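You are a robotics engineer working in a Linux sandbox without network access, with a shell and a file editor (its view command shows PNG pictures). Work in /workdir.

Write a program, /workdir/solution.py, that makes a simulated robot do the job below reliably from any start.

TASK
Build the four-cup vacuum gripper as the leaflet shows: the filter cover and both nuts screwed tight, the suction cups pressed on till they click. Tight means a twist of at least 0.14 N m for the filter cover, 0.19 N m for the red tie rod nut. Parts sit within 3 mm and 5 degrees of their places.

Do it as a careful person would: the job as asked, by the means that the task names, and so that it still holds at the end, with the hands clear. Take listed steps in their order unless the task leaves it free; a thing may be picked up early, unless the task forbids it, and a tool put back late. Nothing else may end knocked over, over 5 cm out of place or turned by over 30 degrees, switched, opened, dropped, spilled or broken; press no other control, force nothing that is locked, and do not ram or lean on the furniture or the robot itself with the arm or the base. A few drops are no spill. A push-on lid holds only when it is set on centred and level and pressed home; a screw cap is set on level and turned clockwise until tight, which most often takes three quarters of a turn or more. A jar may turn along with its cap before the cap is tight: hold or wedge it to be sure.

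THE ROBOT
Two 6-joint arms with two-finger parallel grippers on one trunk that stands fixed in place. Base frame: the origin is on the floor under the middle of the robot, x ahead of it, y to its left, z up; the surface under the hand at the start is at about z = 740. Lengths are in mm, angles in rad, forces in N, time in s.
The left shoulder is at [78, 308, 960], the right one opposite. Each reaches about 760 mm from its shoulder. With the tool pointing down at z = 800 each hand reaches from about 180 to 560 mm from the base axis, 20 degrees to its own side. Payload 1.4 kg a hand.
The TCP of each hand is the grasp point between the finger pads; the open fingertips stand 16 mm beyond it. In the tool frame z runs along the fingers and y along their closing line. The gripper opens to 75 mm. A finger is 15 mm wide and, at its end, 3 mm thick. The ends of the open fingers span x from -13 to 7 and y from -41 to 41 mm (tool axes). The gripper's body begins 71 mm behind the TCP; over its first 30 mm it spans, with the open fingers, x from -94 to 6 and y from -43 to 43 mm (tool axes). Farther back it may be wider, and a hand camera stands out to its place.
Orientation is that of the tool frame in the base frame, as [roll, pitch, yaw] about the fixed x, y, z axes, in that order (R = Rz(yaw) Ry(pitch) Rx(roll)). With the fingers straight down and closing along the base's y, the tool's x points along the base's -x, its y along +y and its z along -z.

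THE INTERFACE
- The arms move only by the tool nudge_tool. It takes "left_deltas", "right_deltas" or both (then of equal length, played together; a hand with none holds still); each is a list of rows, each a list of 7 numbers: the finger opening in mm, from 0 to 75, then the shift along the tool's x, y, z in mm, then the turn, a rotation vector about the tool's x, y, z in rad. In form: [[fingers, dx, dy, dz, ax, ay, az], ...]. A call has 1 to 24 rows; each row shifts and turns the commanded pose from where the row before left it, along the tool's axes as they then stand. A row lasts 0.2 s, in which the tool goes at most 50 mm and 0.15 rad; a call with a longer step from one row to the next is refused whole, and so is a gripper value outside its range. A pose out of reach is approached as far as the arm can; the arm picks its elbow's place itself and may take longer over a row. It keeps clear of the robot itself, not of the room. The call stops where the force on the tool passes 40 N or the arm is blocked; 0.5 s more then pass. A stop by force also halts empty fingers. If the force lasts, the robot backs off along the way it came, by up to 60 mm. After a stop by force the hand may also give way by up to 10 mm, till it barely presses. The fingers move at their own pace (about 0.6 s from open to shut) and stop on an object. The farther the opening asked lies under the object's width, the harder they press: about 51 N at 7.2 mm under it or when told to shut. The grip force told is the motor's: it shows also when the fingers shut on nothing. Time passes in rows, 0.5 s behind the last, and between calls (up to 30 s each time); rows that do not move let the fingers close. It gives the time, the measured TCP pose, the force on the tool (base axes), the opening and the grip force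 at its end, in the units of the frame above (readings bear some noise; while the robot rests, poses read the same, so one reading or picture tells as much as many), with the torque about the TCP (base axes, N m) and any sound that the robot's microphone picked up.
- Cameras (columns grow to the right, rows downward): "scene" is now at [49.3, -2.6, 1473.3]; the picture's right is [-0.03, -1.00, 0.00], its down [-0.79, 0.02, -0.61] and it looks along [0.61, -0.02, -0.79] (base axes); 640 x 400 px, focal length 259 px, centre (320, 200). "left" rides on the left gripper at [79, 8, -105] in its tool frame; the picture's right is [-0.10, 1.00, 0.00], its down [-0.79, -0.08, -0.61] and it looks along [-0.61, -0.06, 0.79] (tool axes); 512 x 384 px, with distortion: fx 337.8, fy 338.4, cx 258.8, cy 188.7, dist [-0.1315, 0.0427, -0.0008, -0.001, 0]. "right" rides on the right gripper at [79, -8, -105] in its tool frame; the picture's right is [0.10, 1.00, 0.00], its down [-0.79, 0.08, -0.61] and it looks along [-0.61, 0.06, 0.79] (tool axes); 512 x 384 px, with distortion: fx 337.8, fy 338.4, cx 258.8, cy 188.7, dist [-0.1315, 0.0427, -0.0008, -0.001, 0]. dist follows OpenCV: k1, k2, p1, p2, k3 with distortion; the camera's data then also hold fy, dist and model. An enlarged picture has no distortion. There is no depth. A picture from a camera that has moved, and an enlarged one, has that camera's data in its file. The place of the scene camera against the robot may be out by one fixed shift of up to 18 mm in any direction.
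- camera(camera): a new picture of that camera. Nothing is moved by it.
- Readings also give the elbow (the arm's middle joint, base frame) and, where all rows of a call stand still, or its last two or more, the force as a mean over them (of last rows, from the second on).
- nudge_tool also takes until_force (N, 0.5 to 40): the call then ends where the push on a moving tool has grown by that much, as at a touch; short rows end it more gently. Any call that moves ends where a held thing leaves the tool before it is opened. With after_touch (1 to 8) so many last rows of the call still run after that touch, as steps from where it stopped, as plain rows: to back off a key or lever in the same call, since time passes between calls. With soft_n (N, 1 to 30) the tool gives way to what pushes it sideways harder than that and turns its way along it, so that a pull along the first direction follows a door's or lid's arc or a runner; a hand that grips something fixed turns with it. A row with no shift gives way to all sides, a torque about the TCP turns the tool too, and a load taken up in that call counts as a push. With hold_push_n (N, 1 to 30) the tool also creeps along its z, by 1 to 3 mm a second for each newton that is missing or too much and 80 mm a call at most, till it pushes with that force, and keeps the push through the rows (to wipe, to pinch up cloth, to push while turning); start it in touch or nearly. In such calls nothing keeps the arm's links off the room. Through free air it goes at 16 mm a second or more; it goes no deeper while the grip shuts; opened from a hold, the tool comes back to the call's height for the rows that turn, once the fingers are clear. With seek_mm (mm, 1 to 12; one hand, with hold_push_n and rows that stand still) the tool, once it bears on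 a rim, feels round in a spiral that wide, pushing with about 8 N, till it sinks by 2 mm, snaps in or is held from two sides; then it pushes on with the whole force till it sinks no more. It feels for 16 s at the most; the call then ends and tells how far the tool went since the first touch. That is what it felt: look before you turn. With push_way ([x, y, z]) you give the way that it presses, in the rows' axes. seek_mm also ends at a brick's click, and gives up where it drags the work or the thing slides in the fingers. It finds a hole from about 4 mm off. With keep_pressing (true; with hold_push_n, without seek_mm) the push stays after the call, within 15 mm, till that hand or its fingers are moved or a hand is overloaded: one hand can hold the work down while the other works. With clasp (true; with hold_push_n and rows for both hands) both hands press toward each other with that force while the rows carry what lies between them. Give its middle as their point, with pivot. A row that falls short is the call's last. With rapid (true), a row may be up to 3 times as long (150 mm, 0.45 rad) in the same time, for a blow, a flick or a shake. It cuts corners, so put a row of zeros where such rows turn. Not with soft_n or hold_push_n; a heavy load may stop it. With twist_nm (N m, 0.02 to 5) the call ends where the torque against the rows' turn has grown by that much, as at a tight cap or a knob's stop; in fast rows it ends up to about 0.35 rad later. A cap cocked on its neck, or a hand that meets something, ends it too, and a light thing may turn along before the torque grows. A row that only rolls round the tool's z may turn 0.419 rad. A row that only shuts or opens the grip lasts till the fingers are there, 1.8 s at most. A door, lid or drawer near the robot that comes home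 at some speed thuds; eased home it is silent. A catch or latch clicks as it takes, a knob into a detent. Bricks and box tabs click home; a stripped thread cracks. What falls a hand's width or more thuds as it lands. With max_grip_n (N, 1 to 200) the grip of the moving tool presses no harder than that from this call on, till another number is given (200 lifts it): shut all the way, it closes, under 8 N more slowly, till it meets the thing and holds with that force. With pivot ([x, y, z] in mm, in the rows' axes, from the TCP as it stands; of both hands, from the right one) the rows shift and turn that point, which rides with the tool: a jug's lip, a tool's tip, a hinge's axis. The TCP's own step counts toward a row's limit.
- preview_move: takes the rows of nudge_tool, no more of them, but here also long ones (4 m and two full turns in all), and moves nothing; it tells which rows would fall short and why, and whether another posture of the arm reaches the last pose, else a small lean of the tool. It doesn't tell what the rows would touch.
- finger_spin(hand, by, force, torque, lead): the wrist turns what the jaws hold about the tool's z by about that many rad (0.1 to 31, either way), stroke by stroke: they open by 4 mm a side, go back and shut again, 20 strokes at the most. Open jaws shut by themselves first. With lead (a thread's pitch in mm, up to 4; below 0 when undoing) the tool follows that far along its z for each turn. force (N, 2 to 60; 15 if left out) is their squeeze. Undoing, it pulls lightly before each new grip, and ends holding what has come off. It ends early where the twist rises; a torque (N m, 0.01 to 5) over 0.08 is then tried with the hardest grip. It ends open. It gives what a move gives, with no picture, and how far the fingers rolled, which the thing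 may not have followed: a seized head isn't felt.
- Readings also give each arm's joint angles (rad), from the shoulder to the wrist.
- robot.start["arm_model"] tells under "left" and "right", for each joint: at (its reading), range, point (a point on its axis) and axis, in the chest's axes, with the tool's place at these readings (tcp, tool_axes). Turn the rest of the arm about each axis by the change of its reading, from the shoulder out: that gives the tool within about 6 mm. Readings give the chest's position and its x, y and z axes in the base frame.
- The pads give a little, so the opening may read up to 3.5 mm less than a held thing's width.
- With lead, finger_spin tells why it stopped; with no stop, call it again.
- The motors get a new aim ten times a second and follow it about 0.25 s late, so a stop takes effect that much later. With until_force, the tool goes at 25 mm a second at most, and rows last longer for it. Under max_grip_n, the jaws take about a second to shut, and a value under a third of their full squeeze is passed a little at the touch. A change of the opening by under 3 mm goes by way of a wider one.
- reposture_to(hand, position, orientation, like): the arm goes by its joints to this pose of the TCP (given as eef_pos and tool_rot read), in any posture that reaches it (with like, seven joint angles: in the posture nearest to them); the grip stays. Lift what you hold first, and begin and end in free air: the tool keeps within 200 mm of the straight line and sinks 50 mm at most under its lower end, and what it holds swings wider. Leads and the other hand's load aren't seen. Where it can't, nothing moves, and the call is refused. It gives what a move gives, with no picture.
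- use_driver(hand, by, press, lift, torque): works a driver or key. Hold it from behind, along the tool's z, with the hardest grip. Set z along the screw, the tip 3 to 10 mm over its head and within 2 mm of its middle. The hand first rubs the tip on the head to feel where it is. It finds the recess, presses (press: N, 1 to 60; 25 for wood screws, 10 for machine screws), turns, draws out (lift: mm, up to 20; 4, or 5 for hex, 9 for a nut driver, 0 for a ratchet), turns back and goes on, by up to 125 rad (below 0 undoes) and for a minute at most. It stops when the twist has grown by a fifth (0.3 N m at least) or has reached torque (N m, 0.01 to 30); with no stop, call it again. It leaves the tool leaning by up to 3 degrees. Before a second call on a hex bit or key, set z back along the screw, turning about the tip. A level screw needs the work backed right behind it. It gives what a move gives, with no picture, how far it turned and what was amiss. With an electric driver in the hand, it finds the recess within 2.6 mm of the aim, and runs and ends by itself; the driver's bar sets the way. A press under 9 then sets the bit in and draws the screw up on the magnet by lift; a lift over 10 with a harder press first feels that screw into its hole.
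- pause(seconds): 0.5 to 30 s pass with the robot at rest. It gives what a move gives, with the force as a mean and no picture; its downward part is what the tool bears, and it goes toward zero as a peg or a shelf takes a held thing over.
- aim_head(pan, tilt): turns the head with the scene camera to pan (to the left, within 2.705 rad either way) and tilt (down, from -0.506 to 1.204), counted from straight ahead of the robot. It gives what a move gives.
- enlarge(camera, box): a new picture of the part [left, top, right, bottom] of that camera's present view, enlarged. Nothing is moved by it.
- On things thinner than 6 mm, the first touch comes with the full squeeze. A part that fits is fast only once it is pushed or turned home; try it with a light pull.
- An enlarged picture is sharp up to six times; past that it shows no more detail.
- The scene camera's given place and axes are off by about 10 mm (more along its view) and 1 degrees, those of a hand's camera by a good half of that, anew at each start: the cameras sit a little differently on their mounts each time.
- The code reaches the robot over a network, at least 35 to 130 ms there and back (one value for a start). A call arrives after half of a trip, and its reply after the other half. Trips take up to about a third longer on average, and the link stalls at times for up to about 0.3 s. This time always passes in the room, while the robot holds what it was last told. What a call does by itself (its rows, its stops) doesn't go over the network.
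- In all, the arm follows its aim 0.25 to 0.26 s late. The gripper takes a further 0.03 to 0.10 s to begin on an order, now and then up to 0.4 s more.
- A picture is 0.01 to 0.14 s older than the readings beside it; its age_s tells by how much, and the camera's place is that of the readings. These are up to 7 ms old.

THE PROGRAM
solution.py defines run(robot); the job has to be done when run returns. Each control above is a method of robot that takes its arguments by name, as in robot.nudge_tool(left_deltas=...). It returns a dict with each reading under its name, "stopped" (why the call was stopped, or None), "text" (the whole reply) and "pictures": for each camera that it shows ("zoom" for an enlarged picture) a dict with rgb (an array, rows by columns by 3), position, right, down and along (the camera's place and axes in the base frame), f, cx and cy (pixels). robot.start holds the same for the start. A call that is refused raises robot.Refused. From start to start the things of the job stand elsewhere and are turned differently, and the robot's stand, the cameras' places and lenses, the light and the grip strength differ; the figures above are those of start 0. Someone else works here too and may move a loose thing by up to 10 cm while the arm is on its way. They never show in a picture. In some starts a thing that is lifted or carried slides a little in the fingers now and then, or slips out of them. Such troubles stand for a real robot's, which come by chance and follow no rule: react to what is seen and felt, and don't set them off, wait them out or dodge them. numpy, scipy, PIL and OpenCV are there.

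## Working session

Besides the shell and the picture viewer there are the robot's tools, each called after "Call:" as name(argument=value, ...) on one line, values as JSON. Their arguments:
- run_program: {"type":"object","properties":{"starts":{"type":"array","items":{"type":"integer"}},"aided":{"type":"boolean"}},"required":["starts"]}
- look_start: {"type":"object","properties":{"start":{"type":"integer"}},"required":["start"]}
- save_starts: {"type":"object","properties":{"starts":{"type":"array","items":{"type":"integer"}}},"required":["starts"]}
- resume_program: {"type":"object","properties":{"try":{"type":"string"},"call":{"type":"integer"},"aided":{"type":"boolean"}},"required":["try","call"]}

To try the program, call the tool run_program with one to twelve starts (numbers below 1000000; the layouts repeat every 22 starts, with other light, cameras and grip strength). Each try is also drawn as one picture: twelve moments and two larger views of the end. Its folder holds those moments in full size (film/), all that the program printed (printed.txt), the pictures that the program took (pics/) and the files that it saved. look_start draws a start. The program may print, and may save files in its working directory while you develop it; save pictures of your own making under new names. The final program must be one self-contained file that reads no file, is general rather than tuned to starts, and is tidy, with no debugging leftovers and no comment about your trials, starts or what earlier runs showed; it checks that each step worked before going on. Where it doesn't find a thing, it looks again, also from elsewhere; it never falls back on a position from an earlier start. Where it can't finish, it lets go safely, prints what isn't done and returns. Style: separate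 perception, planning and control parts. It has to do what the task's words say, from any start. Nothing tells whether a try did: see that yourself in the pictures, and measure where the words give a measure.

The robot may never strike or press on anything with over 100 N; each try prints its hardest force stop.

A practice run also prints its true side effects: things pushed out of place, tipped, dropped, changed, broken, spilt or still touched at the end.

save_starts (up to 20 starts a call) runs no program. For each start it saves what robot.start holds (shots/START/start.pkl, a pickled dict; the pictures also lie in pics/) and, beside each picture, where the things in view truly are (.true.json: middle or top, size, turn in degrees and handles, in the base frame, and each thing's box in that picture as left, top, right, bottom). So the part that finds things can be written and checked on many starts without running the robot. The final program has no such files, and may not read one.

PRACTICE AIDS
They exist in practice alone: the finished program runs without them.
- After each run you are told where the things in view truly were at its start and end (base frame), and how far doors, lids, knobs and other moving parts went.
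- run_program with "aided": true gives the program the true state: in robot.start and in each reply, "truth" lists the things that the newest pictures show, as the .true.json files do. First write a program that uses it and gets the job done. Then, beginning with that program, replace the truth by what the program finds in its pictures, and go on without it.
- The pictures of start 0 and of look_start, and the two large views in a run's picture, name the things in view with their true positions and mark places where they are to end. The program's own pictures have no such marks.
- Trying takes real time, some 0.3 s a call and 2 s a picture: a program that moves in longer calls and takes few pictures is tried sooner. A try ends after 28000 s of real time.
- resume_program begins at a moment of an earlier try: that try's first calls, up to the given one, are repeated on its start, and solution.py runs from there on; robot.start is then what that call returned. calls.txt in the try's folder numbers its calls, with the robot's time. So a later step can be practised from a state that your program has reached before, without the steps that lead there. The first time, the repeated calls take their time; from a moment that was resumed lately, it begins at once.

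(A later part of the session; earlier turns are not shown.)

```bash
cd /workdir && cat src/c_parts.py src/d_view.py
```

```text
# ======================================================================================
# The kit: its parts, its two boards, the places of the leaflet, and the robot's hand
# ======================================================================================

TABLE_Z = 740.0
ROD_X, ROD_TOP, STATIONS = 80.0, 112.0, (-40.0, 40.0, -120.0, 120.0)
BOARD_SIZE, BOARD_TOP = vec(280, 240), 8.0
GROUNDS = (TABLE_Z, TABLE_Z + BOARD_TOP)


class Kind:
    """A sort of thing; a round one has its foot at the origin and its axis along z.

    grip         (z, width) of the place where it is held from its top; side_grip, low_grip: from its side, from its foot
    grip_play    how far above that place the fingers may hold it
    free_fall    how far above its seat it may be let go
    waist        (z, height above the ground, tilt) of the point that it rests about when it lies on its side
    steadiness   how far it may be tilted and still settle upright
    torque       the twist from which on it counts as tight, if it has a thread
    squeeze      the force that it is held with
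    weight       in N, where it bends the arm
    clearness    the share of its edges that agree at the least when it is rightly seen between the fingers
    """

    def __init__(self, name, shape, material, grip=None, waist=None, reversible=False, low_grip=None, side_grip=None,
                 grip_play=3.5, free_fall=3.5, steadiness=12, torque=0.0, squeeze=20.0, weight=0.0, clearness=0.55):
        self.name, self.shape, self.material, self.waist, self.reversible = name, shape, material, waist, reversible
        self.grip, self.side_grip, self.low_grip = grip, side_grip or grip, low_grip or side_grip or grip
        self.grip_play, self.free_fall = grip_play, free_fall
        self.steadiness, self.topple_cost, self.torque = steadiness * RAD, 0.5 * (steadiness < 5), torque
        self.squeeze, self.weight, self.clearness = squeeze, weight, clearness
        self.height = float(shape.extremes[:, 2].max())

    @property
    def round(self):
        return self.waist is not None

    def grip_place(self, slant):
        """Where it is held by fingers at this angle to its axis."""
        return self.grip if abs(slant) < 57 * RAD else self.side_grip if abs(slant) < 117 * RAD else self.low_grip

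    def upright(self, spot, yaw=0.0):
        return Pose(rot_z(yaw), spot)

    def inverted(self, spot):
        return Pose(rot_y(math.pi), spot + self.height * UP)

    def lying(self, spot, yaw):
        z, height, tilt = self.waist
        R = rot_z(yaw) @ rot_y(tilt * RAD)
        return Pose(R, spot + height * UP - z * R[:, 2])


def flange_shape():
    plate = [(88 + 12 * math.cos(a), 13 + 12 * math.sin(a)) for a in np.linspace(0, 90, 5) * RAD]
    quarter = plate + [(52 * math.cos(a), 52 * math.sin(a)) for a in np.linspace(28.7, 90, 9) * RAD]
    half = quarter + [(-x, y) for x, y in quarter[-2::-1]]
    rim = half + [(-x, -y) for x, y in half]
    shape = Shape().block([(sx * x, sy * y, z) for x, y in plate for sx in (1, -1) for sy in (1, -1) for z in (0, 12)], METAL)
    shape.lathe([(52, 0), (52, 12), (0, 12)], METAL, smooth=(0, 1)).box(72, 38, 12, 28, BLUE)
    shape.lines += [((*a, z), (*b, z)) for a, b in zip(rim, rim[1:] + rim[:1]) for z in (0, 12)]
    shape.lathe([(11.8, 28), (11.8, 34), (10.2, 34), (9, 32.7), (9, 28.1, HOLE), (0, 28.1, HOLE)], BRASS, smooth=(2, 4))
    for x in (-ROD_X, ROD_X):
        shape.lathe([(4, 12), (4, 101), (4.3, 101), (4.3, 110.5), (3, ROD_TOP), (0, ROD_TOP)], MIRROR, (x, 0), smooth=(1, 2, 3))
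    for at in itertools.product((-25, 25), (-35, 35)):
        shape.lathe([(3.5, 12), (2.1, 14), (0, 14)], HOLE, at, smooth=(1,))
    return shape


def carrier_shape():
    shape = Shape().box(270, 32, 0, 10, BLACK)
    for x in (-ROD_X, ROD_X):
        shape.lathe([(11, 10), (11, 36), (4.6, 36), (0, 36)], BLACK, (x, 0))
    for x in STATIONS:
        shape.lathe([(6.45, 10), (6.45, 17.5), (5.6, 17.5), (4.35, 16.1), (0, 16, HOLE)], BRASS, (x, 0), smooth=(2,))
    return shape


def keeper_shape():
    shape = Shape().box(270, 28, 0, 8, METAL)
    for x in (-ROD_X, ROD_X) + STATIONS:
        shape.bore(x, 6.8 if x in STATIONS else 4.7, 8)
    return shape


def board_shape(material, pegs, sockets=()):
    shape = Shape().box(*BOARD_SIZE, 0, BOARD_TOP, material)
    for x, y, radius, top in pegs:
        shape.lathe([(radius, BOARD_TOP), (radius, top), (0, top)], METAL, (x, y))
    for at in sockets:
        shape.lathe([(9.5, BOARD_TOP), (9.5, 26), (4.5, 26), (0, 26, HOLE)], METAL, at)
    return shape


def leaflet_shape():
    sheet = Pose(rot_y(25 * RAD))([(0, -212, 1), (0, 212, 1), (0, 212, 305), (0, -212, 305)])
    shape = Shape().block(np.r_[sheet, sheet + (3, 0, -1)], PAPER)
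    shape.lines += [(sheet[k - 1], sheet[k]) for k in range(4)]
    return shape


PEG_ROWS = (-87, -29, 29, 87)
BOARDS = [Kind('green board', board_shape(GREEN, [(100, -80, 3.3, 22), (40, -80, 3.3, 22), (-20, -80, 3.3, 18)]), GREEN),
          Kind('beige board', board_shape(BEIGE, [(35, y, 6, 13) for y in PEG_ROWS] + [(-30, y, 3, 14) for y in PEG_ROWS]
                                          + [(-92, y, 3.3, 18) for y in (-40, 40)], [(100, y) for y in PEG_ROWS]), BEIGE)]
LEAFLET = Kind('leaflet', leaflet_shape(), PAPER)
FLANGE = Kind('flange', flange_shape(), BLUE, (23, 38), steadiness=3, squeeze=60.0, weight=6.9, clearness=0.5)
FLANGE_NECK = (35, 23.6)
CARRIER = Kind('carrier bar', carrier_shape(), BLACK, (7, 32), grip_play=4, free_fall=5, steadiness=3, squeeze=60.0, weight=1.3)
KEEPER = Kind('keeper bar', keeper_shape(), METAL, (7, 28), grip_play=4, free_fall=5, steadiness=3, squeeze=60.0, weight=0.8)
FILTER = Kind('filter element', Shape().lathe(
    [(0, 0, HOLE), (4, 0, HOLE), (7.7, 0), (7.7, 2), (8.35, 2), (8.35, 24), (7.7, 24), (7.7, 26), (4, 26), (0, 26, HOLE)],
    WHITE, smooth=(3, 4, 5, 6)), WHITE, (22, 16.2), (13, 8.2, 90), reversible=True)
COVER = Kind('filter cover', Shape().lathe(
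    [(0, 0), (12.4, 0, HOLE), (15.5, 0), (15.5, 3), (15.9, 3), (15.9, 18.5), (15.5, 18.5), (15.3, 21), (13.5, 23.5), (0, 23.5)],
    BRASS, smooth=(3, 4, 5, 6, 7)), BRASS, (15, 31.5), (11, 15.8, 90), torque=0.14)
SPACER = Kind('spacer', Shape().lathe(
    [(0, 0), (4.5, 0, HOLE), (10.9, 0), (10.9, 44, MIRROR), (5.75, 44), (4.5, 42.9), (0, 42.9, HOLE)],
    METAL), METAL, (36, 21.6), (22, 10.9, 90), reversible=True, free_fall=20, steadiness=6, clearness=0.43)
SPRING = Kind('spring', Shape().lathe(
    [(6.95, 1), (8.7, 1), (8.7, 19), (6.95, 19), (6.95, 1)], WIRE, smooth=(0, 4)), WIRE, (13, 17.4), (10, 8.7, 90),
    reversible=True, squeeze=45.0, clearness=0.3)
PLUNGER = Kind('plunger', Shape().lathe(
    [(0, 0), (4, 0, MIRROR), (4, 32.2, MIRROR), (10, 32.2), (10, 37.3), (6, 37.3), (6, 50.9), (4.65, 52.4),
     (3.5, 52.4), (3.5, 59.2), (2.3, 60.5), (0, 60.5)], BRASS), BRASS, (34.7, 20), (34.5, 10.2, 85), steadiness=3, squeeze=45.0)
NUT = Kind('nut', Shape().lathe(
    [(0, 0), (4.3, 0, HOLE), (9, 0), (9, 3), (7.5, 3), (7.5, 18.7), (12.8, 18.7), (12.8, 30.2), (12, 31), (0, 31)],
    RED, smooth=(7,)), RED, (25, 25.2), (19, 12.7, 85), low_grip=(3, 18), torque=0.19, clearness=0.43)
CUP = Kind('suction cup', Shape().lathe(
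    [(0, 0), (3.7, 0, HOLE), (9, 0), (9, 10.2), (8, 11.2), (13.5, 15), (8.1, 18), (16, 23.9), (15.7, 25), (0, 23)],
    TEAL, smooth=(4, 6)), TEAL, (21, 32), (15, 12.9, 72), low_grip=(13.5, 27), clearness=0.5)


class Slot:
    """The place of one part in the frame of the flange, and the height from which on it is a close fit.
    A part that has slid down a rod or snapped on is captive: it cannot fall off. A plunger rests on a spring,
    which stands higher than its mouth by `rim`; without the spring it sinks by as much."""

    def __init__(self, kind, x, z, mouth, spring=None):
        self.kind, self.at, self.depth, self.captive = kind, vec(x, 0, z), mouth - z, mouth >= ROD_TOP
        self.spring, self.rim = spring, spring.at[2] + SPRING.height - mouth if spring else 0.0


SPRING_SLOTS = [Slot(SPRING, x, 66, 73.5) for x in STATIONS]
SLOTS = ([Slot(FILTER, 0, 20, 34), Slot(COVER, 0, 28, 34)]
         + [Slot(SPACER, x, 12, ROD_TOP) for x in (-ROD_X, ROD_X)] + [Slot(CARRIER, 0, 56, ROD_TOP)]
         + SPRING_SLOTS + [Slot(PLUNGER, spring.at[0], 53.3, 73.5, spring) for spring in SPRING_SLOTS]
         + [Slot(KEEPER, 0, 92, ROD_TOP)] + [Slot(NUT, x, 100, ROD_TOP) for x in (-ROD_X, ROD_X)]
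         + [Slot(CUP, x, 105.7, 113.8) for x in STATIONS])

PAD = vec(-1, 0, 9.5)

# Sections through a finger, in the tool frame: z, near x, far x, thickness, and how far the inner
# face falls back at the near and at the far edge.
FINGER = [(16, 6, -6.7, 2.8, 0, 0), (-11, 6.1, -28.9, 7.6, 0, 0.7), (-44.5, 6.3, -60.6, 21.7, 2, 3.2),
          (-52, 7, -96, 27, 2.5, 4), (-72, 7, -96, 27, 2.5, 4)]


def nominal_mount(hand):
    s = SIDE[hand]
    axes = np.array([[-0.097 * s, 0.995, 0], [-0.787, -0.077 * s, -0.612], [-0.609, -0.06 * s, 0.791]])
    return Pose(Rotation.from_matrix(axes.T).as_matrix(), (79, 8 * s, -105))


def finger_sections(opening, side, margin=0.0):
    return [[(x, side * (opening / 2 + y), z + margin)
             for x, y in ((near + margin, inner - margin), (near + margin, thick + margin),
                          (far - margin, thick + margin), (far - margin, back - margin))]
            for z, near, far, thick, inner, back in FINGER]


def finger_shape(opening, sections=3, margin=0.0):
    """Both fingers in the tool frame, with those of their edges that stand out in the hand's picture."""
    shape = Shape()
    for side in (-1, 1):
        corners = finger_sections(opening, side, margin)[:sections]
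        for a, b in zip(corners, corners[1:]):
            shape.block(a + b, BLACK)
            shape.lines += [(a[1], b[1]), (a[3], b[3])]
        shape.lines += [(corners[0][0], corners[0][1]), (corners[0][0], corners[0][3])]
    return shape


def hand_shape(opening, margin):
    """All of the hand that hides things from its camera."""
    rack = list(itertools.product((-96, 7 + margin), (-70, 70), (-59 + margin, -90)))
    return finger_shape(opening, len(FINGER), margin).block(rack, BLACK)


# ======================================================================================
# Perception: pictures, and fitting solid models to their edges
# ======================================================================================

OUTLINE_STEP = 4.0


class View:
    """An undistorted picture, the pose of its camera and whatever else hides things in it."""

    def __init__(self, picture, pose, balance=(1, 1, 1), screens=()):
        self.picture, self.balance = picture, balance
        self.rgb = np.asarray(picture['rgb'], np.float32) * np.asarray(balance, np.float32)
        self.glare = picture.get('glare', np.max(picture['rgb'], axis=-1) > 252)
        self.f = float(picture['f'])
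        self.centre = vec(picture['cx'] - 0.5, picture['cy'] - 0.5)
        self.size = vec(self.rgb.shape[1], self.rgb.shape[0])
        self.pose = pose
        self.screens = list(screens)
        self.smooth = cv2.GaussianBlur(self.rgb, (0, 0), 0.7)

    def reduced(self, factor):
        """The same view with so many times fewer pixels each way."""
        if factor == 1:
            return self
        width, height = (self.size // factor).astype(int)

        def shrink(image):
            image = np.asarray(image, np.float32)[:height * factor, :width * factor]
            return cv2.resize(image, (width, height), interpolation=cv2.INTER_AREA)

        picture = {key: self.picture[key] / factor for key in ('f', 'cx', 'cy')}
        picture.update(rgb=shrink(self.picture['rgb']), glare=shrink(self.glare) > 0.6)
        return View(picture, self.pose, self.balance, self.screens)

    def project(self, points):
        local = (np.asarray(points, float) - self.pose.p) @ self.pose.R
        return local[..., :2] / np.maximum(local[..., 2:], 1.0) * self.f + self.centre

    def rays(self, pixels):
        flat = (np.asarray(pixels, float) - self.centre) / self.f
        rays = np.concatenate([flat, np.ones(flat.shape[:-1] + (1,))], axis=-1) @ self.pose.R.T
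        return rays / np.linalg.norm(rays, axis=-1, keepdims=True)

    def on_level(self, pixels, z):
        rays = self.rays(pixels)
        return self.pose.p + rays * ((z - self.pose.p[2]) / np.minimum(rays[..., 2:], -0.02))

    def scale(self, point):
        """Pixels per mm at a point."""
        return self.f / max(float((point - self.pose.p) @ self.pose.axis), 30.0)

    def holds(self, pixels, margin=0.0):
        return np.all((pixels >= margin) & (pixels <= self.size - 1 - margin), axis=-1)

    def sample(self, image, pixels):
        pixels = pixels.astype(np.float32)
        return cv2.remap(image, pixels[..., 0], pixels[..., 1], cv2.INTER_LINEAR, borderMode=cv2.BORDER_REPLICATE)

    def occluders(self):
        """The screens are fixed to the camera; here they are in the base frame."""
        return [(shape, self.pose * pose) for shape, pose in self.screens]


def stitch(pictures):
    """One picture from overlapping enlargements of a camera at rest, with their brightness evened out."""
    first = pictures[0]
    corners = np.round([(first['cx'] - p['cx'], first['cy'] - p['cy']) for p in pictures]).astype(int)
    low = corners.min(0)
    height, width = first['rgb'].shape[:2]
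    size = corners.max(0) - low + (width, height)
    canvas, glare = np.zeros((size[1], size[0], 3), np.float32), np.zeros(size[::-1], bool)
    for picture, (u, v) in zip(pictures, corners - low):
        tile, place = picture['rgb'].astype(np.float32), np.s_[v:v + height, u:u + width]
        shared = (canvas[place][..., 1] > 30) & (tile[..., 1] > 30) & (tile.max(-1) < 250) & ~glare[place]
        glare[place] = tile.max(-1) > 252
        if shared.sum() > 500:
            tile *= np.median(canvas[place][shared][:, 1] / tile[shared][:, 1])
        canvas[place] = tile
    return dict(rgb=canvas, glare=glare, f=first['f'], cx=first['cx'] - low[0], cy=first['cy'] - low[1])


def table_balance(view, ground):
    """The gains that make the table grey, from points most of which lie bare on it."""
    pixels = view.project(ground)
    u, v = pixels[view.holds(pixels, 2)].astype(int).T
    rgb = view.smooth[v, u] / view.balance
    usable = ~view.glare[v, u] & (rgb[:, 1] > 0.6 * np.percentile(rgb[:, 1], 75))
    ratios = np.log((rgb[usable] + 1) / (rgb[usable, 1:2] + 1))
    crowd = (np.linalg.norm(ratios[:, None] - ratios[None, ::5], axis=-1) < 0.025).sum(1)
    return np.exp(-np.median(ratios[np.linalg.norm(ratios - ratios[crowd.argmax()], axis=1) < 0.04], axis=0))


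class Outline:
    """Samples of the edges of some bodies that are visible in a view."""

    def __init__(self, view, bodies, others=(), step=OUTLINE_STEP, margin=3):
        eye = view.pose.p
        points, tangents, owner, index = [], [], [], []
        for k, (shape, pose) in enumerate(bodies):
            spacing = 2.0 ** (round(2 * math.log2(step / view.scale(pose(shape.middle)))) / 2)
            p, t = shape.edges(pose.R.T @ (eye - pose.p), spacing)
            points.append(pose(p))
            tangents.append(t @ pose.R.T)
            owner.append(np.full(len(p), k))
            index.append(np.arange(len(p)))
        points, tangents, owner, index = (np.concatenate(a) for a in (points, tangents, owner, index))
        pixels = view.project(points)
        along = view.project(points + 0.1 * tangents) - pixels
        length = np.linalg.norm(along, axis=1)
        depth = (points - eye) @ view.pose.axis
        keep = np.flatnonzero(view.holds(pixels, margin) & (depth > 30) & (length * depth > 0.025 * view.f))
        points, pixels, owner, index = points[keep], pixels[keep], owner[keep], index[keep]
        normals = along[keep][:, ::-1] * (1, -1) / length[keep, None]
        distance = np.linalg.norm(points - eye, axis=1)
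        reach = np.clip(0.25 * view.f / distance, 0.6, 1.5)[:, None]
        everything = list(bodies) + list(others)
        sides = [cast_all(everything, eye, view.rays(pixels + s * reach * normals)) for s in (-1, 1)]
        slack = 0.8 + 2.5 * reach[:, 0] * distance / view.f
        seen = np.maximum(sides[0][0], sides[1][0]) > distance - slack
        for s in (-1, 1):
            hidden = cast_all(view.occluders(), eye, view.rays(pixels + s * 2.5 * normals))[0]
            seen &= hidden > distance
        self.points, self.pixels, self.normals = points[seen], pixels[seen], normals[seen]
        self.owner, self.index = owner[seen], index[seen]
        self.sides = np.c_[sides[0][1], sides[1][1]][seen]

    def __len__(self):
        return len(self.points)


def edge_contrast(before, after):
    """How much two colours differ, with changes of hue counted more than changes of brightness."""
    change = (after - before) / ((after + before).mean(-1, keepdims=True) / 2 + 20)
    grey = change.mean(-1, keepdims=True)
    hue = after / (after.mean(-1, keepdims=True) + 20) - before / (before.mean(-1, keepdims=True) + 20)
    hue -= hue.mean(-1, keepdims=True)
    return np.sqrt(grey[..., 0] ** 2 + 1.5 * (hue ** 2).sum(-1))


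def find_edges(view, outline, reach):
    """For each sample the offset along its normal to the likeliest edge, and that edge's weight."""
    steps = np.arange(-math.ceil(reach) - 3, math.ceil(reach) + 3.1, 0.5)
    pixels = outline.pixels[:, None] + steps[None, :, None] * outline.normals[:, None]
    sideways = 1.3 * outline.normals[:, None, ::-1] * (1, -1)
    colours = sum(view.sample(view.smooth, pixels + s * sideways) for s in (-1, 0, 1)) / 3
    slope = np.linalg.norm(colours[:, 4:] - colours[:, :-4], axis=2)[:, 1:-1]
    contrast = edge_contrast(colours[:, :-6], colours[:, 6:])
    steps = steps[3:-3]
    strength = contrast / (contrast + 0.12)
    peak = (slope[:, 1:-1] >= slope[:, :-2]) & (slope[:, 1:-1] > slope[:, 2:])
    score = peak * (strength * np.exp(-0.5 * (steps / (0.7 * reach)) ** 2))[:, 1:-1]
    best = score.argmax(1) + 1
    row = np.arange(len(best))
    a, b, c = slope[row, best - 1], slope[row, best], slope[row, best + 1]
    offset = steps[best] + 0.5 * np.clip(0.5 * (a - c) / np.minimum(a - 2 * b + c, -1e-6), -0.5, 0.5)
    weight = np.clip((strength[row, best] - 0.2) / 0.4, 0, 1) * (score.max(1) > 0)
    return offset, weight


def edge_jacobian(view, outline, pivot):
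    """How the samples move along their normals as the bodies shift, and turn about the pivot."""
    local = (outline.points - view.pose.p) @ view.pose.R
    n = outline.normals
    gradient = np.c_[n, -(n * local[:, :2]).sum(1) / local[:, 2]] * (view.f / local[:, 2:]) @ view.pose.R.T
    return np.c_[gradient, np.cross(outline.points - pivot, gradient)]


class Fit:
    """The result of a fit: the motion that was found, how sure it is and how well the edges agree."""

    def __init__(self, motion, information, support, count):
        self.motion, self.information, self.support, self.count = motion, information, support, count


def pose_prior(shift, turn, axes=np.eye(3)):
    """The information matrix for standard deviations along and about the given axes."""
    prior = np.zeros((6, 6))
    prior[:3, :3] = axes @ np.diag(np.ones(3) / np.square(shift)) @ axes.T
    prior[3:, 3:] = axes @ np.diag(np.ones(3) / np.square(turn)) @ axes.T
    return prior


def solve_edges(rows, reach, prior, so_far):
    """One robust step toward the edges found, from (Jacobian, offset, weight) of each view: the step,
    its information and the share of the edges that agree with it."""
    J, offset, weight = (np.concatenate(a) for a in zip(*rows))
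    step = np.zeros(len(prior))
    for width in (0.6 * reach, 0.4 * reach, 0.3 * reach):
        w = weight / (1 + ((offset - J @ step) / width) ** 2) ** 2 / (0.5 * reach) ** 2 * min(1.0, 150 / len(J))
        information = (J * w[:, None]).T @ J
        step = np.linalg.solve(information + prior, J.T @ (w * offset) - prior @ so_far)
    return step, information, float(np.mean(weight * np.exp(-0.5 * (offset - J @ step) ** 2)))


def fit_edges(views, bodies, others=(), reaches=(6, 4, 3, 2, 2), prior=None, pivot=None):
    """Moves the bodies as one till their edges lie on those of the views. prior is the information
    matrix of the motion (shift, and turn about the pivot) around no motion at all."""
    pivot = bodies[0][1](bodies[0][0].middle) if pivot is None else pivot
    prior = pose_prior(30, 0.3) if prior is None else prior
    start = now = Pose(None, pivot)
    information, support, rows = np.zeros((6, 6)), 0.0, []
    for reach in reaches:
        motion, factor = now * start.inv(), 2 ** max(0, math.ceil(math.log2(reach / 8)))
        moved = [(shape, motion * pose) for shape, pose in bodies]
        outlines = [(view, Outline(view, moved, others)) for view in (view.reduced(factor) for view in views)]
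        rows = [(edge_jacobian(view, outline, now.p), *find_edges(view, outline, reach / factor))
                for view, outline in outlines if len(outline)]
        if not rows:
            return Fit(motion, information, 0.0, 0)
        step, information, support = solve_edges(rows, reach / factor, prior, start.twist_to(now))
        now = now.nudged(step)
    return Fit(now * start.inv(), information, support, sum(len(row[1]) for row in rows))
```

```bash
cd /workdir && cat src/e_find.py
```

```text
# ======================================================================================
# Perception: finding things by their colours and outlines
# ======================================================================================

# Colours are log(red / green) and log(blue / green), counted from the colour of the table.
GROUND_COLOUR = {NOTHING: (0, 0), GREEN: (-0.085, -0.085), BEIGE: (0.125, -0.07)}
GREY_COLOUR = vec(0.075, 0.085)
HUES = {BRASS: (0.28, -0.96), RED: (1, 0.03), TEAL: (-1, 0.08), BLUE: (-0.7, 0.7)}
GREYS = (METAL, MIRROR, WIRE, WHITE)
EDGE_WORTH = 3.0
BORDER = 50
UPRIGHT_BONUS = 1.15
GRAZING = 0.35


def ramp(value, low, high):
    return np.clip((value - low) / (high - low), 0, 1)


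def pixel_grid(low, high):
    return np.stack(np.meshgrid(np.arange(low[0], high[0]), np.arange(low[1], high[1])), axis=-1).astype(float)


def window(image, low, high):
    """A rectangle cut from an image, filled with zeros where it lies outside."""
    cut = np.zeros((high[1] - low[1], high[0] - low[0]), np.float32)
    (u0, v0), (u1, v1) = np.maximum(low, 0), np.minimum(high, image.shape[::-1])
    if u1 > u0 and v1 > v0:
        cut[v0 - low[1]:v1 - low[1], u0 - low[0]:u1 - low[0]] = image[v0:v1, u0:u1]
    return cut


def chroma(rgb):
    level = np.log(rgb + 6)
    return level[..., ::2] - level[..., 1:2]


def silhouette(view, bodies):
    """The materials that some bodies show in a view, and the first and last pixel of their box."""
    corners = view.project(np.concatenate([pose(shape.box_corners) for shape, pose in bodies]))
    low = np.clip(np.floor(corners.min(0)) - 1, -BORDER, view.size + BORDER - 2).astype(int)
    high = np.clip(np.ceil(corners.max(0)) + 2, low + 2, view.size + BORDER).astype(int)
    rays = view.rays(pixel_grid(low, high))
    return cast_all(bodies, view.pose.p, rays.reshape(-1, 3))[1].reshape(rays.shape[:2]), low, high


class Evidence:
    """For each material, how much each pixel of a view speaks for a yet unknown thing made of it.
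    It is reckoned on a picture with so many times fewer pixels each way as `factor` says."""

    def __init__(self, view, factor, known=(), table=None):
        self.fine, self.view, self.maps = view, view.reduced(factor), {}
        self.known = np.zeros(self.view.rgb.shape[:2], int)
        self.open = self.view.rgb.max(-1) > 0
        if table:
            self.open &= table.holds(self.view.on_level(pixel_grid((0, 0), self.view.size.astype(int)), TABLE_Z), 1)
        for body in known:
            self.paint(body)
        self.hidden = np.zeros(self.open.shape, bool)
        for body in self.view.occluders():
            self.hidden |= self.shown(body) > 0
        self.open &= ~self.hidden
        ground = np.zeros(self.known.shape + (2,), np.float32)
        for material, colour in GROUND_COLOUR.items():
            ground[self.known == material] = colour
        colour, bright = chroma(self.view.rgb), np.log(self.view.rgb[..., 1] + 6)
        bare = self.open & ~self.view.glare & (self.known <= BEIGE) & (np.linalg.norm(colour - ground, axis=-1) < 0.05)
        if bare.sum() > 200:
            colour -= np.median((colour - ground)[bare], axis=0)
        self.bright = bright - (np.median(bright[bare]) if bare.sum() > 200 else np.percentile(bright, 75))
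        self.likeness = self.likenesses(colour, ground, self.roughness(factor))
        self.edges = self.edge_field(colour) * ~self.hidden[..., None]

    def roughness(self, factor):
        """How much a surface is striped at the scale of a spring's coils."""
        grey = np.log(self.fine.reduced(max(1, factor // 2)).rgb[..., 1] + 6)
        ripple = np.clip(600 * np.abs(grey - cv2.GaussianBlur(grey, (0, 0), 1.3)), 0, 255).astype(np.uint8)
        ripple = cv2.resize(cv2.medianBlur(ripple, 11), self.known.shape[::-1], interpolation=cv2.INTER_AREA)
        return ramp(ripple / 600, 0.04, 0.11)

    def likenesses(self, colour, ground, rough):
        strength = np.linalg.norm(colour, axis=-1) + 1e-6
        like = {m: ramp(strength, 0.2, 0.45) * ramp(colour @ hue / strength, 0.8, 0.92) for m, hue in HUES.items()}
        toward, pale = GREY_COLOUR - ground, strength < 0.25
        grey = ((colour - ground) * toward).sum(-1) / (toward ** 2).sum(-1) * pale * ramp(colour[..., 1], -0.07, -0.03)
        grey = np.where(self.view.glare, 0.4, grey)
        like[BLACK] = ramp(-self.bright, 0.7, 1.1) * (strength < 0.3)
        like[METAL] = like[WHITE] = like[PAPER] = ramp(grey, 0.15, 0.55) * (1 - like[BLACK]) * (1 - 0.6 * rough)
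        like[MIRROR] = ramp(grey, 0.12, 0.45) * ~self.view.glare
        like[WIRE] = pale * np.maximum(rough * ramp(cv2.blur(grey, (3, 3)), -0.15, 0.15), 0.25 * like[MIRROR])
        for material in (GREEN, BEIGE):
            like[material] = ramp(np.linalg.norm(colour - GROUND_COLOUR[material], axis=-1), 0.07, 0.04)
        like[BEIGE] = np.maximum(like[BEIGE], 0.5 * self.view.glare)
        return like

    def edge_field(self, colour):
        """Edge strength times the cosine and the sine of twice the direction across the edge."""
        layers = np.dstack([self.bright, 1.5 * np.clip(colour, -0.3, 0.3)]).astype(np.float32)
        gx, gy = cv2.Sobel(layers, -1, 1, 0) / 4, cv2.Sobel(layers, -1, 0, 1) / 4
        field = np.dstack([(gx * gx - gy * gy).sum(-1), 2 * (gx * gy).sum(-1)])
        return field / (np.linalg.norm(field, axis=-1, keepdims=True) + 0.12 ** 2)

    def shown(self, body):
        material, low, _ = silhouette(self.view, [body])
        return window(material, -low, self.view.size.astype(int) - low).astype(int)

    def paint(self, body):
        """Enters a body as known."""
        material = self.shown(body)
        self.known = np.where((material > BEIGE) | (self.known == NOTHING), material, self.known)
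        self.open &= material != PAPER
        self.maps = {}

    def near(self, materials):
        return cv2.dilate(np.isin(self.known, materials).astype(np.uint8), np.ones((3, 3))) > 0

    def of(self, material):
        if material not in self.maps:
            taken = self.near(range(METAL, PAPER + 1))
            if material in ('cos', 'sin'):
                worth = self.edges[..., int(material == 'sin')] * np.where(taken, 0.3, 1.0)
            else:
                like = self.likeness[material] * ~self.near(GREYS + (HOLE, BLACK) if material in GREYS else [material])
                doubt = {MIRROR: 0.05, WHITE: 0.6, PAPER: 0.3}.get(material, 1.0)
                worth = (like - (1 - like) * np.where(taken, 0.15, 1.0) * doubt) * self.open
            self.maps[material] = worth.astype(np.float32)
        return self.maps[material]

    def blobs(self, materials, least):
        """The middle pixels of the patches of `least` mm2 or more that nothing known explains, largest first."""
        mask = np.any([self.of(material) > 0.2 for material in materials], axis=0).astype(np.uint8)
        _, _, stats, middles = cv2.connectedComponentsWithStats(cv2.morphologyEx(mask, cv2.MORPH_CLOSE, np.ones((3, 3))))
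        found = [(stat[cv2.CC_STAT_AREA] / self.view.scale(self.view.on_level(middle, TABLE_Z + 20)) ** 2, tuple(middle))
                 for stat, middle in zip(stats[1:], middles[1:]) if stat[cv2.CC_STAT_AREA] > 3]
        return [vec(*middle) for area, middle in sorted(found, reverse=True) if area > least]

    def peaks(self, materials):
        """The pixels around which most speaks for a small thing that nothing known explains, best first."""
        like = cv2.GaussianBlur(np.max([self.of(material) for material in materials], axis=0).clip(0), (0, 0), 4)
        v, u = np.nonzero((like == cv2.dilate(like, np.ones((15, 15)))) & (like > 0.12))
        return [vec(u[k], v[k]) for k in np.argsort(-like[v, u])]

    def slide(self, bodies, steps, scale, others=()):
        """Slides the image of some bodies by up to so many pixels: the best worth (mm2), its share of
        the greatest possible worth, and the shift that has it."""
        material, low, high = silhouette(self.view, bodies)
        layers = {m: (material == m).astype(np.float32) for m in np.unique(material) if m not in (NOTHING, HOLE)}
        outline = Outline(self.view, bodies, others, 1.5, 2 - BORDER)
        if not layers or not len(outline):
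            return 0.0, 0.0, np.zeros(2)
        shown = window(~self.hidden, low, high)
        greatest = sum((layer * shown).sum() for layer in layers.values()) + len(outline) * 1.5 * EDGE_WORTH * scale
        u, v = np.clip(np.round(outline.pixels).astype(int) - low, 0, high - low - 1).T
        nx, ny = outline.normals.T
        for name, value in (('cos', nx * nx - ny * ny), ('sin', 2 * nx * ny)):
            layers[name] = np.zeros(material.shape, np.float32)
            np.add.at(layers[name], (v, u), value * 1.5 * EDGE_WORTH * scale)
        worth = sum(cv2.matchTemplate(window(self.of(m), low - steps, high + steps), layer, cv2.TM_CCORR)
                    for m, layer in layers.items())
        _, best, _, where = cv2.minMaxLoc(worth)
        return best / scale ** 2, best / greatest, vec(*where) - steps

    def match(self, shape, pose, reach):
        """As slide, for one body that moves on its level by up to `reach` mm; gives its pose last. Seen
        from nearly that level, it moves only sideways."""
        view, middle = self.view, pose(shape.middle)
        worth, share, shift = self.slide([(shape, pose)], math.ceil(reach * view.scale(middle)), view.scale(middle))
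        pixel, sight = view.project(middle) + shift, middle - view.pose.p
        if unit(sight)[2] > -GRAZING:
            return worth, share, pose.shifted((norm(sight) * view.rays(pixel) - sight) * (1, 1, 0))
        return worth, share, centred_on(view, pixel, shape, pose)


class Thing:
    """A thing of some kind at a pose in the base frame."""

    def __init__(self, kind, pose, shape=None):
        self.kind, self.pose, self.shape = kind, pose, shape or kind.shape

    def at(self, pose):
        return Thing(self.kind, pose, self.shape)

    @property
    def body(self):
        return self.shape, self.pose

    @property
    def middle(self):
        return self.pose(self.shape.middle)

    @property
    def lying(self):
        return abs(self.pose.axis[2]) < 0.7

    @property
    def inverted(self):
        return self.pose.axis[2] <= -0.7


def bodies_of(things):
    return [thing.body for thing in things]


def resting_prior(thing, height_error):
    """How far a thing that rests on something may be from a first guess of its pose. The coils of a spring tell no height."""
    if thing.kind is SPRING:
        height_error = 0.15
    if not thing.kind.round:
        return pose_prior((8, 8, height_error), (0.01 * height_error, 0.006 * height_error, 0.1), rot_z(thing.pose.yaw))
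    if thing.lying:
        return pose_prior((5, 5, height_error + 0.5), (0.02, 0.08, 0.25), rot_z(azimuth(thing.pose.axis)))
    return pose_prior((5, 5, height_error), (0.01, 0.01, 0.1))


def ground_level(spots, boards, margin=0.0):
    on_board = [np.all(np.abs(board.pose.inv()(spots)[..., :2]) < BOARD_SIZE / 2 - margin, axis=-1) for board in boards]
    return TABLE_Z + BOARD_TOP * np.any(on_board, axis=0)


def box_surface(low, high, spacing):
    axes = [np.linspace(a, b, math.ceil((b - a) / spacing) + 1) for a, b in zip(low, high)]
    points = np.array(list(itertools.product(*axes)))
    return points[np.any((points == low) | (points == high), axis=1)]


@functools.lru_cache(maxsize=None)
def footprint(kind):
    """Points under a thing that stands upright, in its own frame."""
    low, high = kind.shape.box_corners[[0, -1]]
    points = box_surface(low, (*high[:2], low[2]), 4)
    return points[np.isfinite(kind.shape.cast(1e4 * UP, (points * 0.98 - 1e4 * UP) / 1e4)[0])]


def laid_down(bar, boards, margin):
    """A bar as it comes to rest at its place: on a board, on the table, or slanting from one to the other."""
    flat = Pose(rot_z(bar.pose.yaw), bar.pose.p)
    ground = flat(footprint(bar.kind))
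    ground[:, 2] = ground_level(ground, boards, margin)
    planes = ConvexHull(np.r_[ground, [flat.p - 100 * UP]]).equations
    planes = planes[planes[:, 2] > 0.95]
    rises = -(planes[:, :3] @ flat.p + planes[:, 3]) / planes[:, 2]
    return bar.at(Pose(turn_onto(UP, planes[rises.argmin(), :3]) @ flat.R, flat.p + rises.min() * UP))


def resting_poses(kind, spot):
    poses = [kind.upright(spot)] + ([] if kind.reversible else [kind.inverted(spot)])
    return poses + [kind.lying(spot, k * math.pi / 8) for k in range(8 if kind.reversible else 16)]


def centred_on(view, pixel, shape, pose):
    middle = pose(shape.middle)
    return pose.shifted(view.on_level(pixel, middle[2]) - middle)


class Sighting:
    """A guess at a thing after it has been fitted to a view, and how well it explains that view."""

    def __init__(self, thing, evidence, others, height_error, reaches=(4, 3, 2, 2)):
        view = evidence.fine
        self.fit = fit_edges([view], [thing.body], others, reaches, resting_prior(thing, height_error))
        self.thing = thing.at(self.fit.motion * thing.pose)
        worth, self.share, _ = evidence.match(*self.thing.body, 0)
        length = self.fit.count * OUTLINE_STEP / view.scale(thing.middle)
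        self.worth = worth + 2 * EDGE_WORTH * length * (self.fit.support - 0.45)
        self.worth *= 1.0 if self.thing.lying or self.thing.inverted else UPRIGHT_BONUS


def grounded(view, thing, boards):
    """A round part moved along the line of sight onto the table or a board; onto both where the edge of that is near."""
    pixel, foot = view.project(thing.middle), thing.pose(thing.shape.extremes)[:, 2].min()
    level = min(GROUNDS, key=lambda ground: abs(ground - foot))
    for ground in GROUNDS:
        moved = thing.at(centred_on(view, pixel, thing.shape, thing.pose.shifted((ground - level) * UP)))
        if ground in [ground_level(moved.middle, boards, margin) for margin in (-8, 8)]:
            yield moved


def explain_blob(evidence, pixel, kinds, known, boards, height_error):
    """The best sighting of a round part, of any of the kinds and in any resting pose, near a pixel."""
    level = ground_level(evidence.view.on_level(pixel, TABLE_Z + 20), boards)
    sightings = []
    for kind in kinds:
        tries = [evidence.match(kind.shape, centred_on(evidence.view, pixel, kind.shape, pose), 22)
                 for pose in resting_poses(kind, level * UP)]
        tries = sorted(tries[:2], key=lambda t: -t[0]) + sorted(tries[2:], key=lambda t: -t[0])[:2]
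        sightings += [Sighting(thing, evidence, known, height_error) for worth, _, pose in tries if worth >= 0.6 * max(t[0] for t in tries)
                      for thing in grounded(evidence.view, Thing(kind, pose), boards)]
    return max(sightings, key=lambda s: s.worth, default=None)


def find_round_parts(evidence, kinds, known, boards, height_error):
    """Explains the coloured and the grey patches of a view one by one; the sightings, best first."""
    found, known = [], list(known)
    for materials in ((TEAL,), (RED,), (BRASS,), GREYS):
        suspects = [kind for kind in kinds if kind.material in materials]
        tried = []
        while suspects and len(tried) < 24:
            fresh = [pixel for pixel in evidence.blobs(materials, 50) + evidence.peaks(materials) if all(norm(pixel - t) > 4 for t in tried)]
            if not fresh:
                break
            tried.append(fresh[0])
            best = explain_blob(evidence, fresh[0], suspects, known, boards, height_error)
            if best and best.share > 0.22 and best.worth > 300:
                found.append(best)
                known.append(best.thing.body)
                evidence.paint(best.thing.body)
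    return sorted(found, key=lambda s: -s.worth)


def best_match(evidence, thing, guesses, reach):
    """The best matching pose of a large thing within so many mm of any of the guesses, or None."""
    pose = max([(0.0, 0.0, None)] + [evidence.match(thing.shape, guess, reach) for guess in guesses], key=lambda t: t[0])[2]
    if pose is None:
        return None
    tries = [evidence.match(thing.shape, Pose(rot_z(turn * RAD) @ pose.R, pose.p), 12) for turn in (-3, -1.5, 0, 1.5, 3)]
    return thing.at(max(tries, key=lambda t: t[0])[2])


def find_large(evidence, thing, yaws, seeds=2):
    """A board, a bar or the flange, sought at the largest patches of its material and where it was last."""
    guesses = [centred_on(evidence.view, pixel, thing.shape, Pose(rot_z(yaw), thing.pose.p))
               for pixel in evidence.blobs([thing.kind.material], 300)[:seeds] for yaw in yaws]
    return best_match(evidence, thing, guesses + [thing.pose] * bool(thing.pose.p[0]), 70)


def sight_bar(evidence, guess, others, boards, height_error):
    """The sighting of a bar from a rough guess at its pose. One at the very edge of a board may lie on it or beside it."""
    bar = Sighting(guess, evidence, others, 6, (16, 12, 8, 6, 4, 3)).thing
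    for _ in range(2):
        seen = evidence.view.project(bar.middle)
        guesses = [bar.at(centred_on(evidence.view, seen, *laid_down(bar, boards, margin).body)) for margin in (5.0, 0.0)]
        sighting = max((Sighting(guess, evidence, others, height_error) for guess in guesses),
                       key=lambda s: s.fit.support - 0.3 * angle_between(s.thing.pose.axis, UP))
        bar = sighting.thing
    return sighting


def refined(view, thing, others=()):
    """A large thing that stands flat on the table, fitted to a view."""
    prior = pose_prior((20, 20, 0.1), (1e-3, 1e-3, 0.1))
    return thing.at(fit_edges([view], [thing.body], others, (12, 8, 6, 4, 3, 2, 2), prior, thing.pose.p).motion * thing.pose)


def level_camera(view, things, doubted):
    """Lifts and tilts the camera of a view, and shifts some things that lie flat on the table, till their edges agree: the
    share of those that do, the camera's pose and the things. The edges of the doubted one steer the camera only at last."""
    view, things, pivot = copy.copy(view), list(things), np.mean([thing.pose.p for thing in things], axis=0)
    prior = np.diag(np.r_[40, 0.05, 0.05, [40, 40, 0.2] * len(things)] ** -2)
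    so_far = np.zeros(len(prior))
    for reach in (16, 16, 12, 12, 8, 8, 6, 6, 4, 3, 2, 2):
        outline = Outline(view, bodies_of(things))
        owner = outline.owner[:, None]
        jacobian = np.hstack([-edge_jacobian(view, outline, pivot)[:, 2:5] * ((owner != doubted) | (reach < 4))] + [
            edge_jacobian(view, outline, thing.pose.p)[:, (0, 1, 5)] * (owner == k) for k, thing in enumerate(things)])
        step, _, support = solve_edges([(jacobian, *find_edges(view, outline, reach))], reach, prior, so_far)
        so_far += step
        view.pose = view.pose.turned_about(rot((step[1], step[2], 0)), pivot).shifted(step[0] * UP)
        things = [thing.at(thing.pose.nudged(vec(x, y, 0, 0, 0, turn))) for thing, (x, y, turn) in zip(things, step[3:].reshape(-1, 3))]
    return support, view.pose, things


def straight_border(points):
    """Slope and offset of the line x = slope * y + offset that most of the (x, y) points lie on."""
    ends = points[np.linspace(0, len(points) - 1, 14).astype(int)]
    lines = [np.polyfit((a[1], b[1]), (a[0], b[0]), 1) for a, b in itertools.combinations(ends, 2) if abs(a[1] - b[1]) > 40]
    close = max((np.abs(np.polyval(line, points[:, 1]) - points[:, 0]) < 4 for line in lines), key=np.sum)
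    return np.polyfit(points[close, 1], points[close, 0], 1)


class Table:
    """The table top: a frame in the middle of its front edge with x pointing across it, and its half length."""

    DEPTH = 560.0

    def __init__(self, view):
        x, y = np.meshgrid(np.arange(150.0, 900, 2), np.arange(-900.0, 900, 2), indexing='ij')
        ground = np.dstack([x, y, np.full(x.shape, TABLE_Z)])
        pixels = view.project(ground)
        rgb = view.sample(cv2.GaussianBlur(view.rgb, (0, 0), 1.5), pixels)
        seen = view.holds(pixels, 4) & (rgb[..., 1] > 0)
        lit = rgb[..., 1] > 0.45 * np.median(rgb[seen][:, 1])
        colour = chroma(rgb)
        top = seen & lit & ((colour.sum(-1) < 0.07) & (np.abs(colour).max(-1) < 0.16))
        _, labels, stats, _ = cv2.connectedComponentsWithStats(
            cv2.morphologyEx(top.astype(np.uint8), cv2.MORPH_OPEN, np.ones((5, 5))))
        top = labels == 1 + stats[1:, cv2.CC_STAT_AREA].argmax()
        columns = np.flatnonzero(top.any(0) & (np.abs(y[0]) < 520))
        slope, offset = straight_border(ground[top.argmax(0)[columns], columns][:, :2])
        frame = Pose(rot_z(-math.atan(slope)), (offset, 0, TABLE_Z))
        right, left = np.percentile(frame.inv()(ground[top])[:, 1], (0.15, 99.85))
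        self.frame, self.half = frame * Pose(None, (0, (left + right) / 2, 0)), (left - right) / 2

    def holds(self, points, margin=0.0):
        local = self.frame.inv()(points)
        return (local[..., 0] > margin) & (local[..., 0] < self.DEPTH) & (np.abs(local[..., 1]) < self.half - margin)
```

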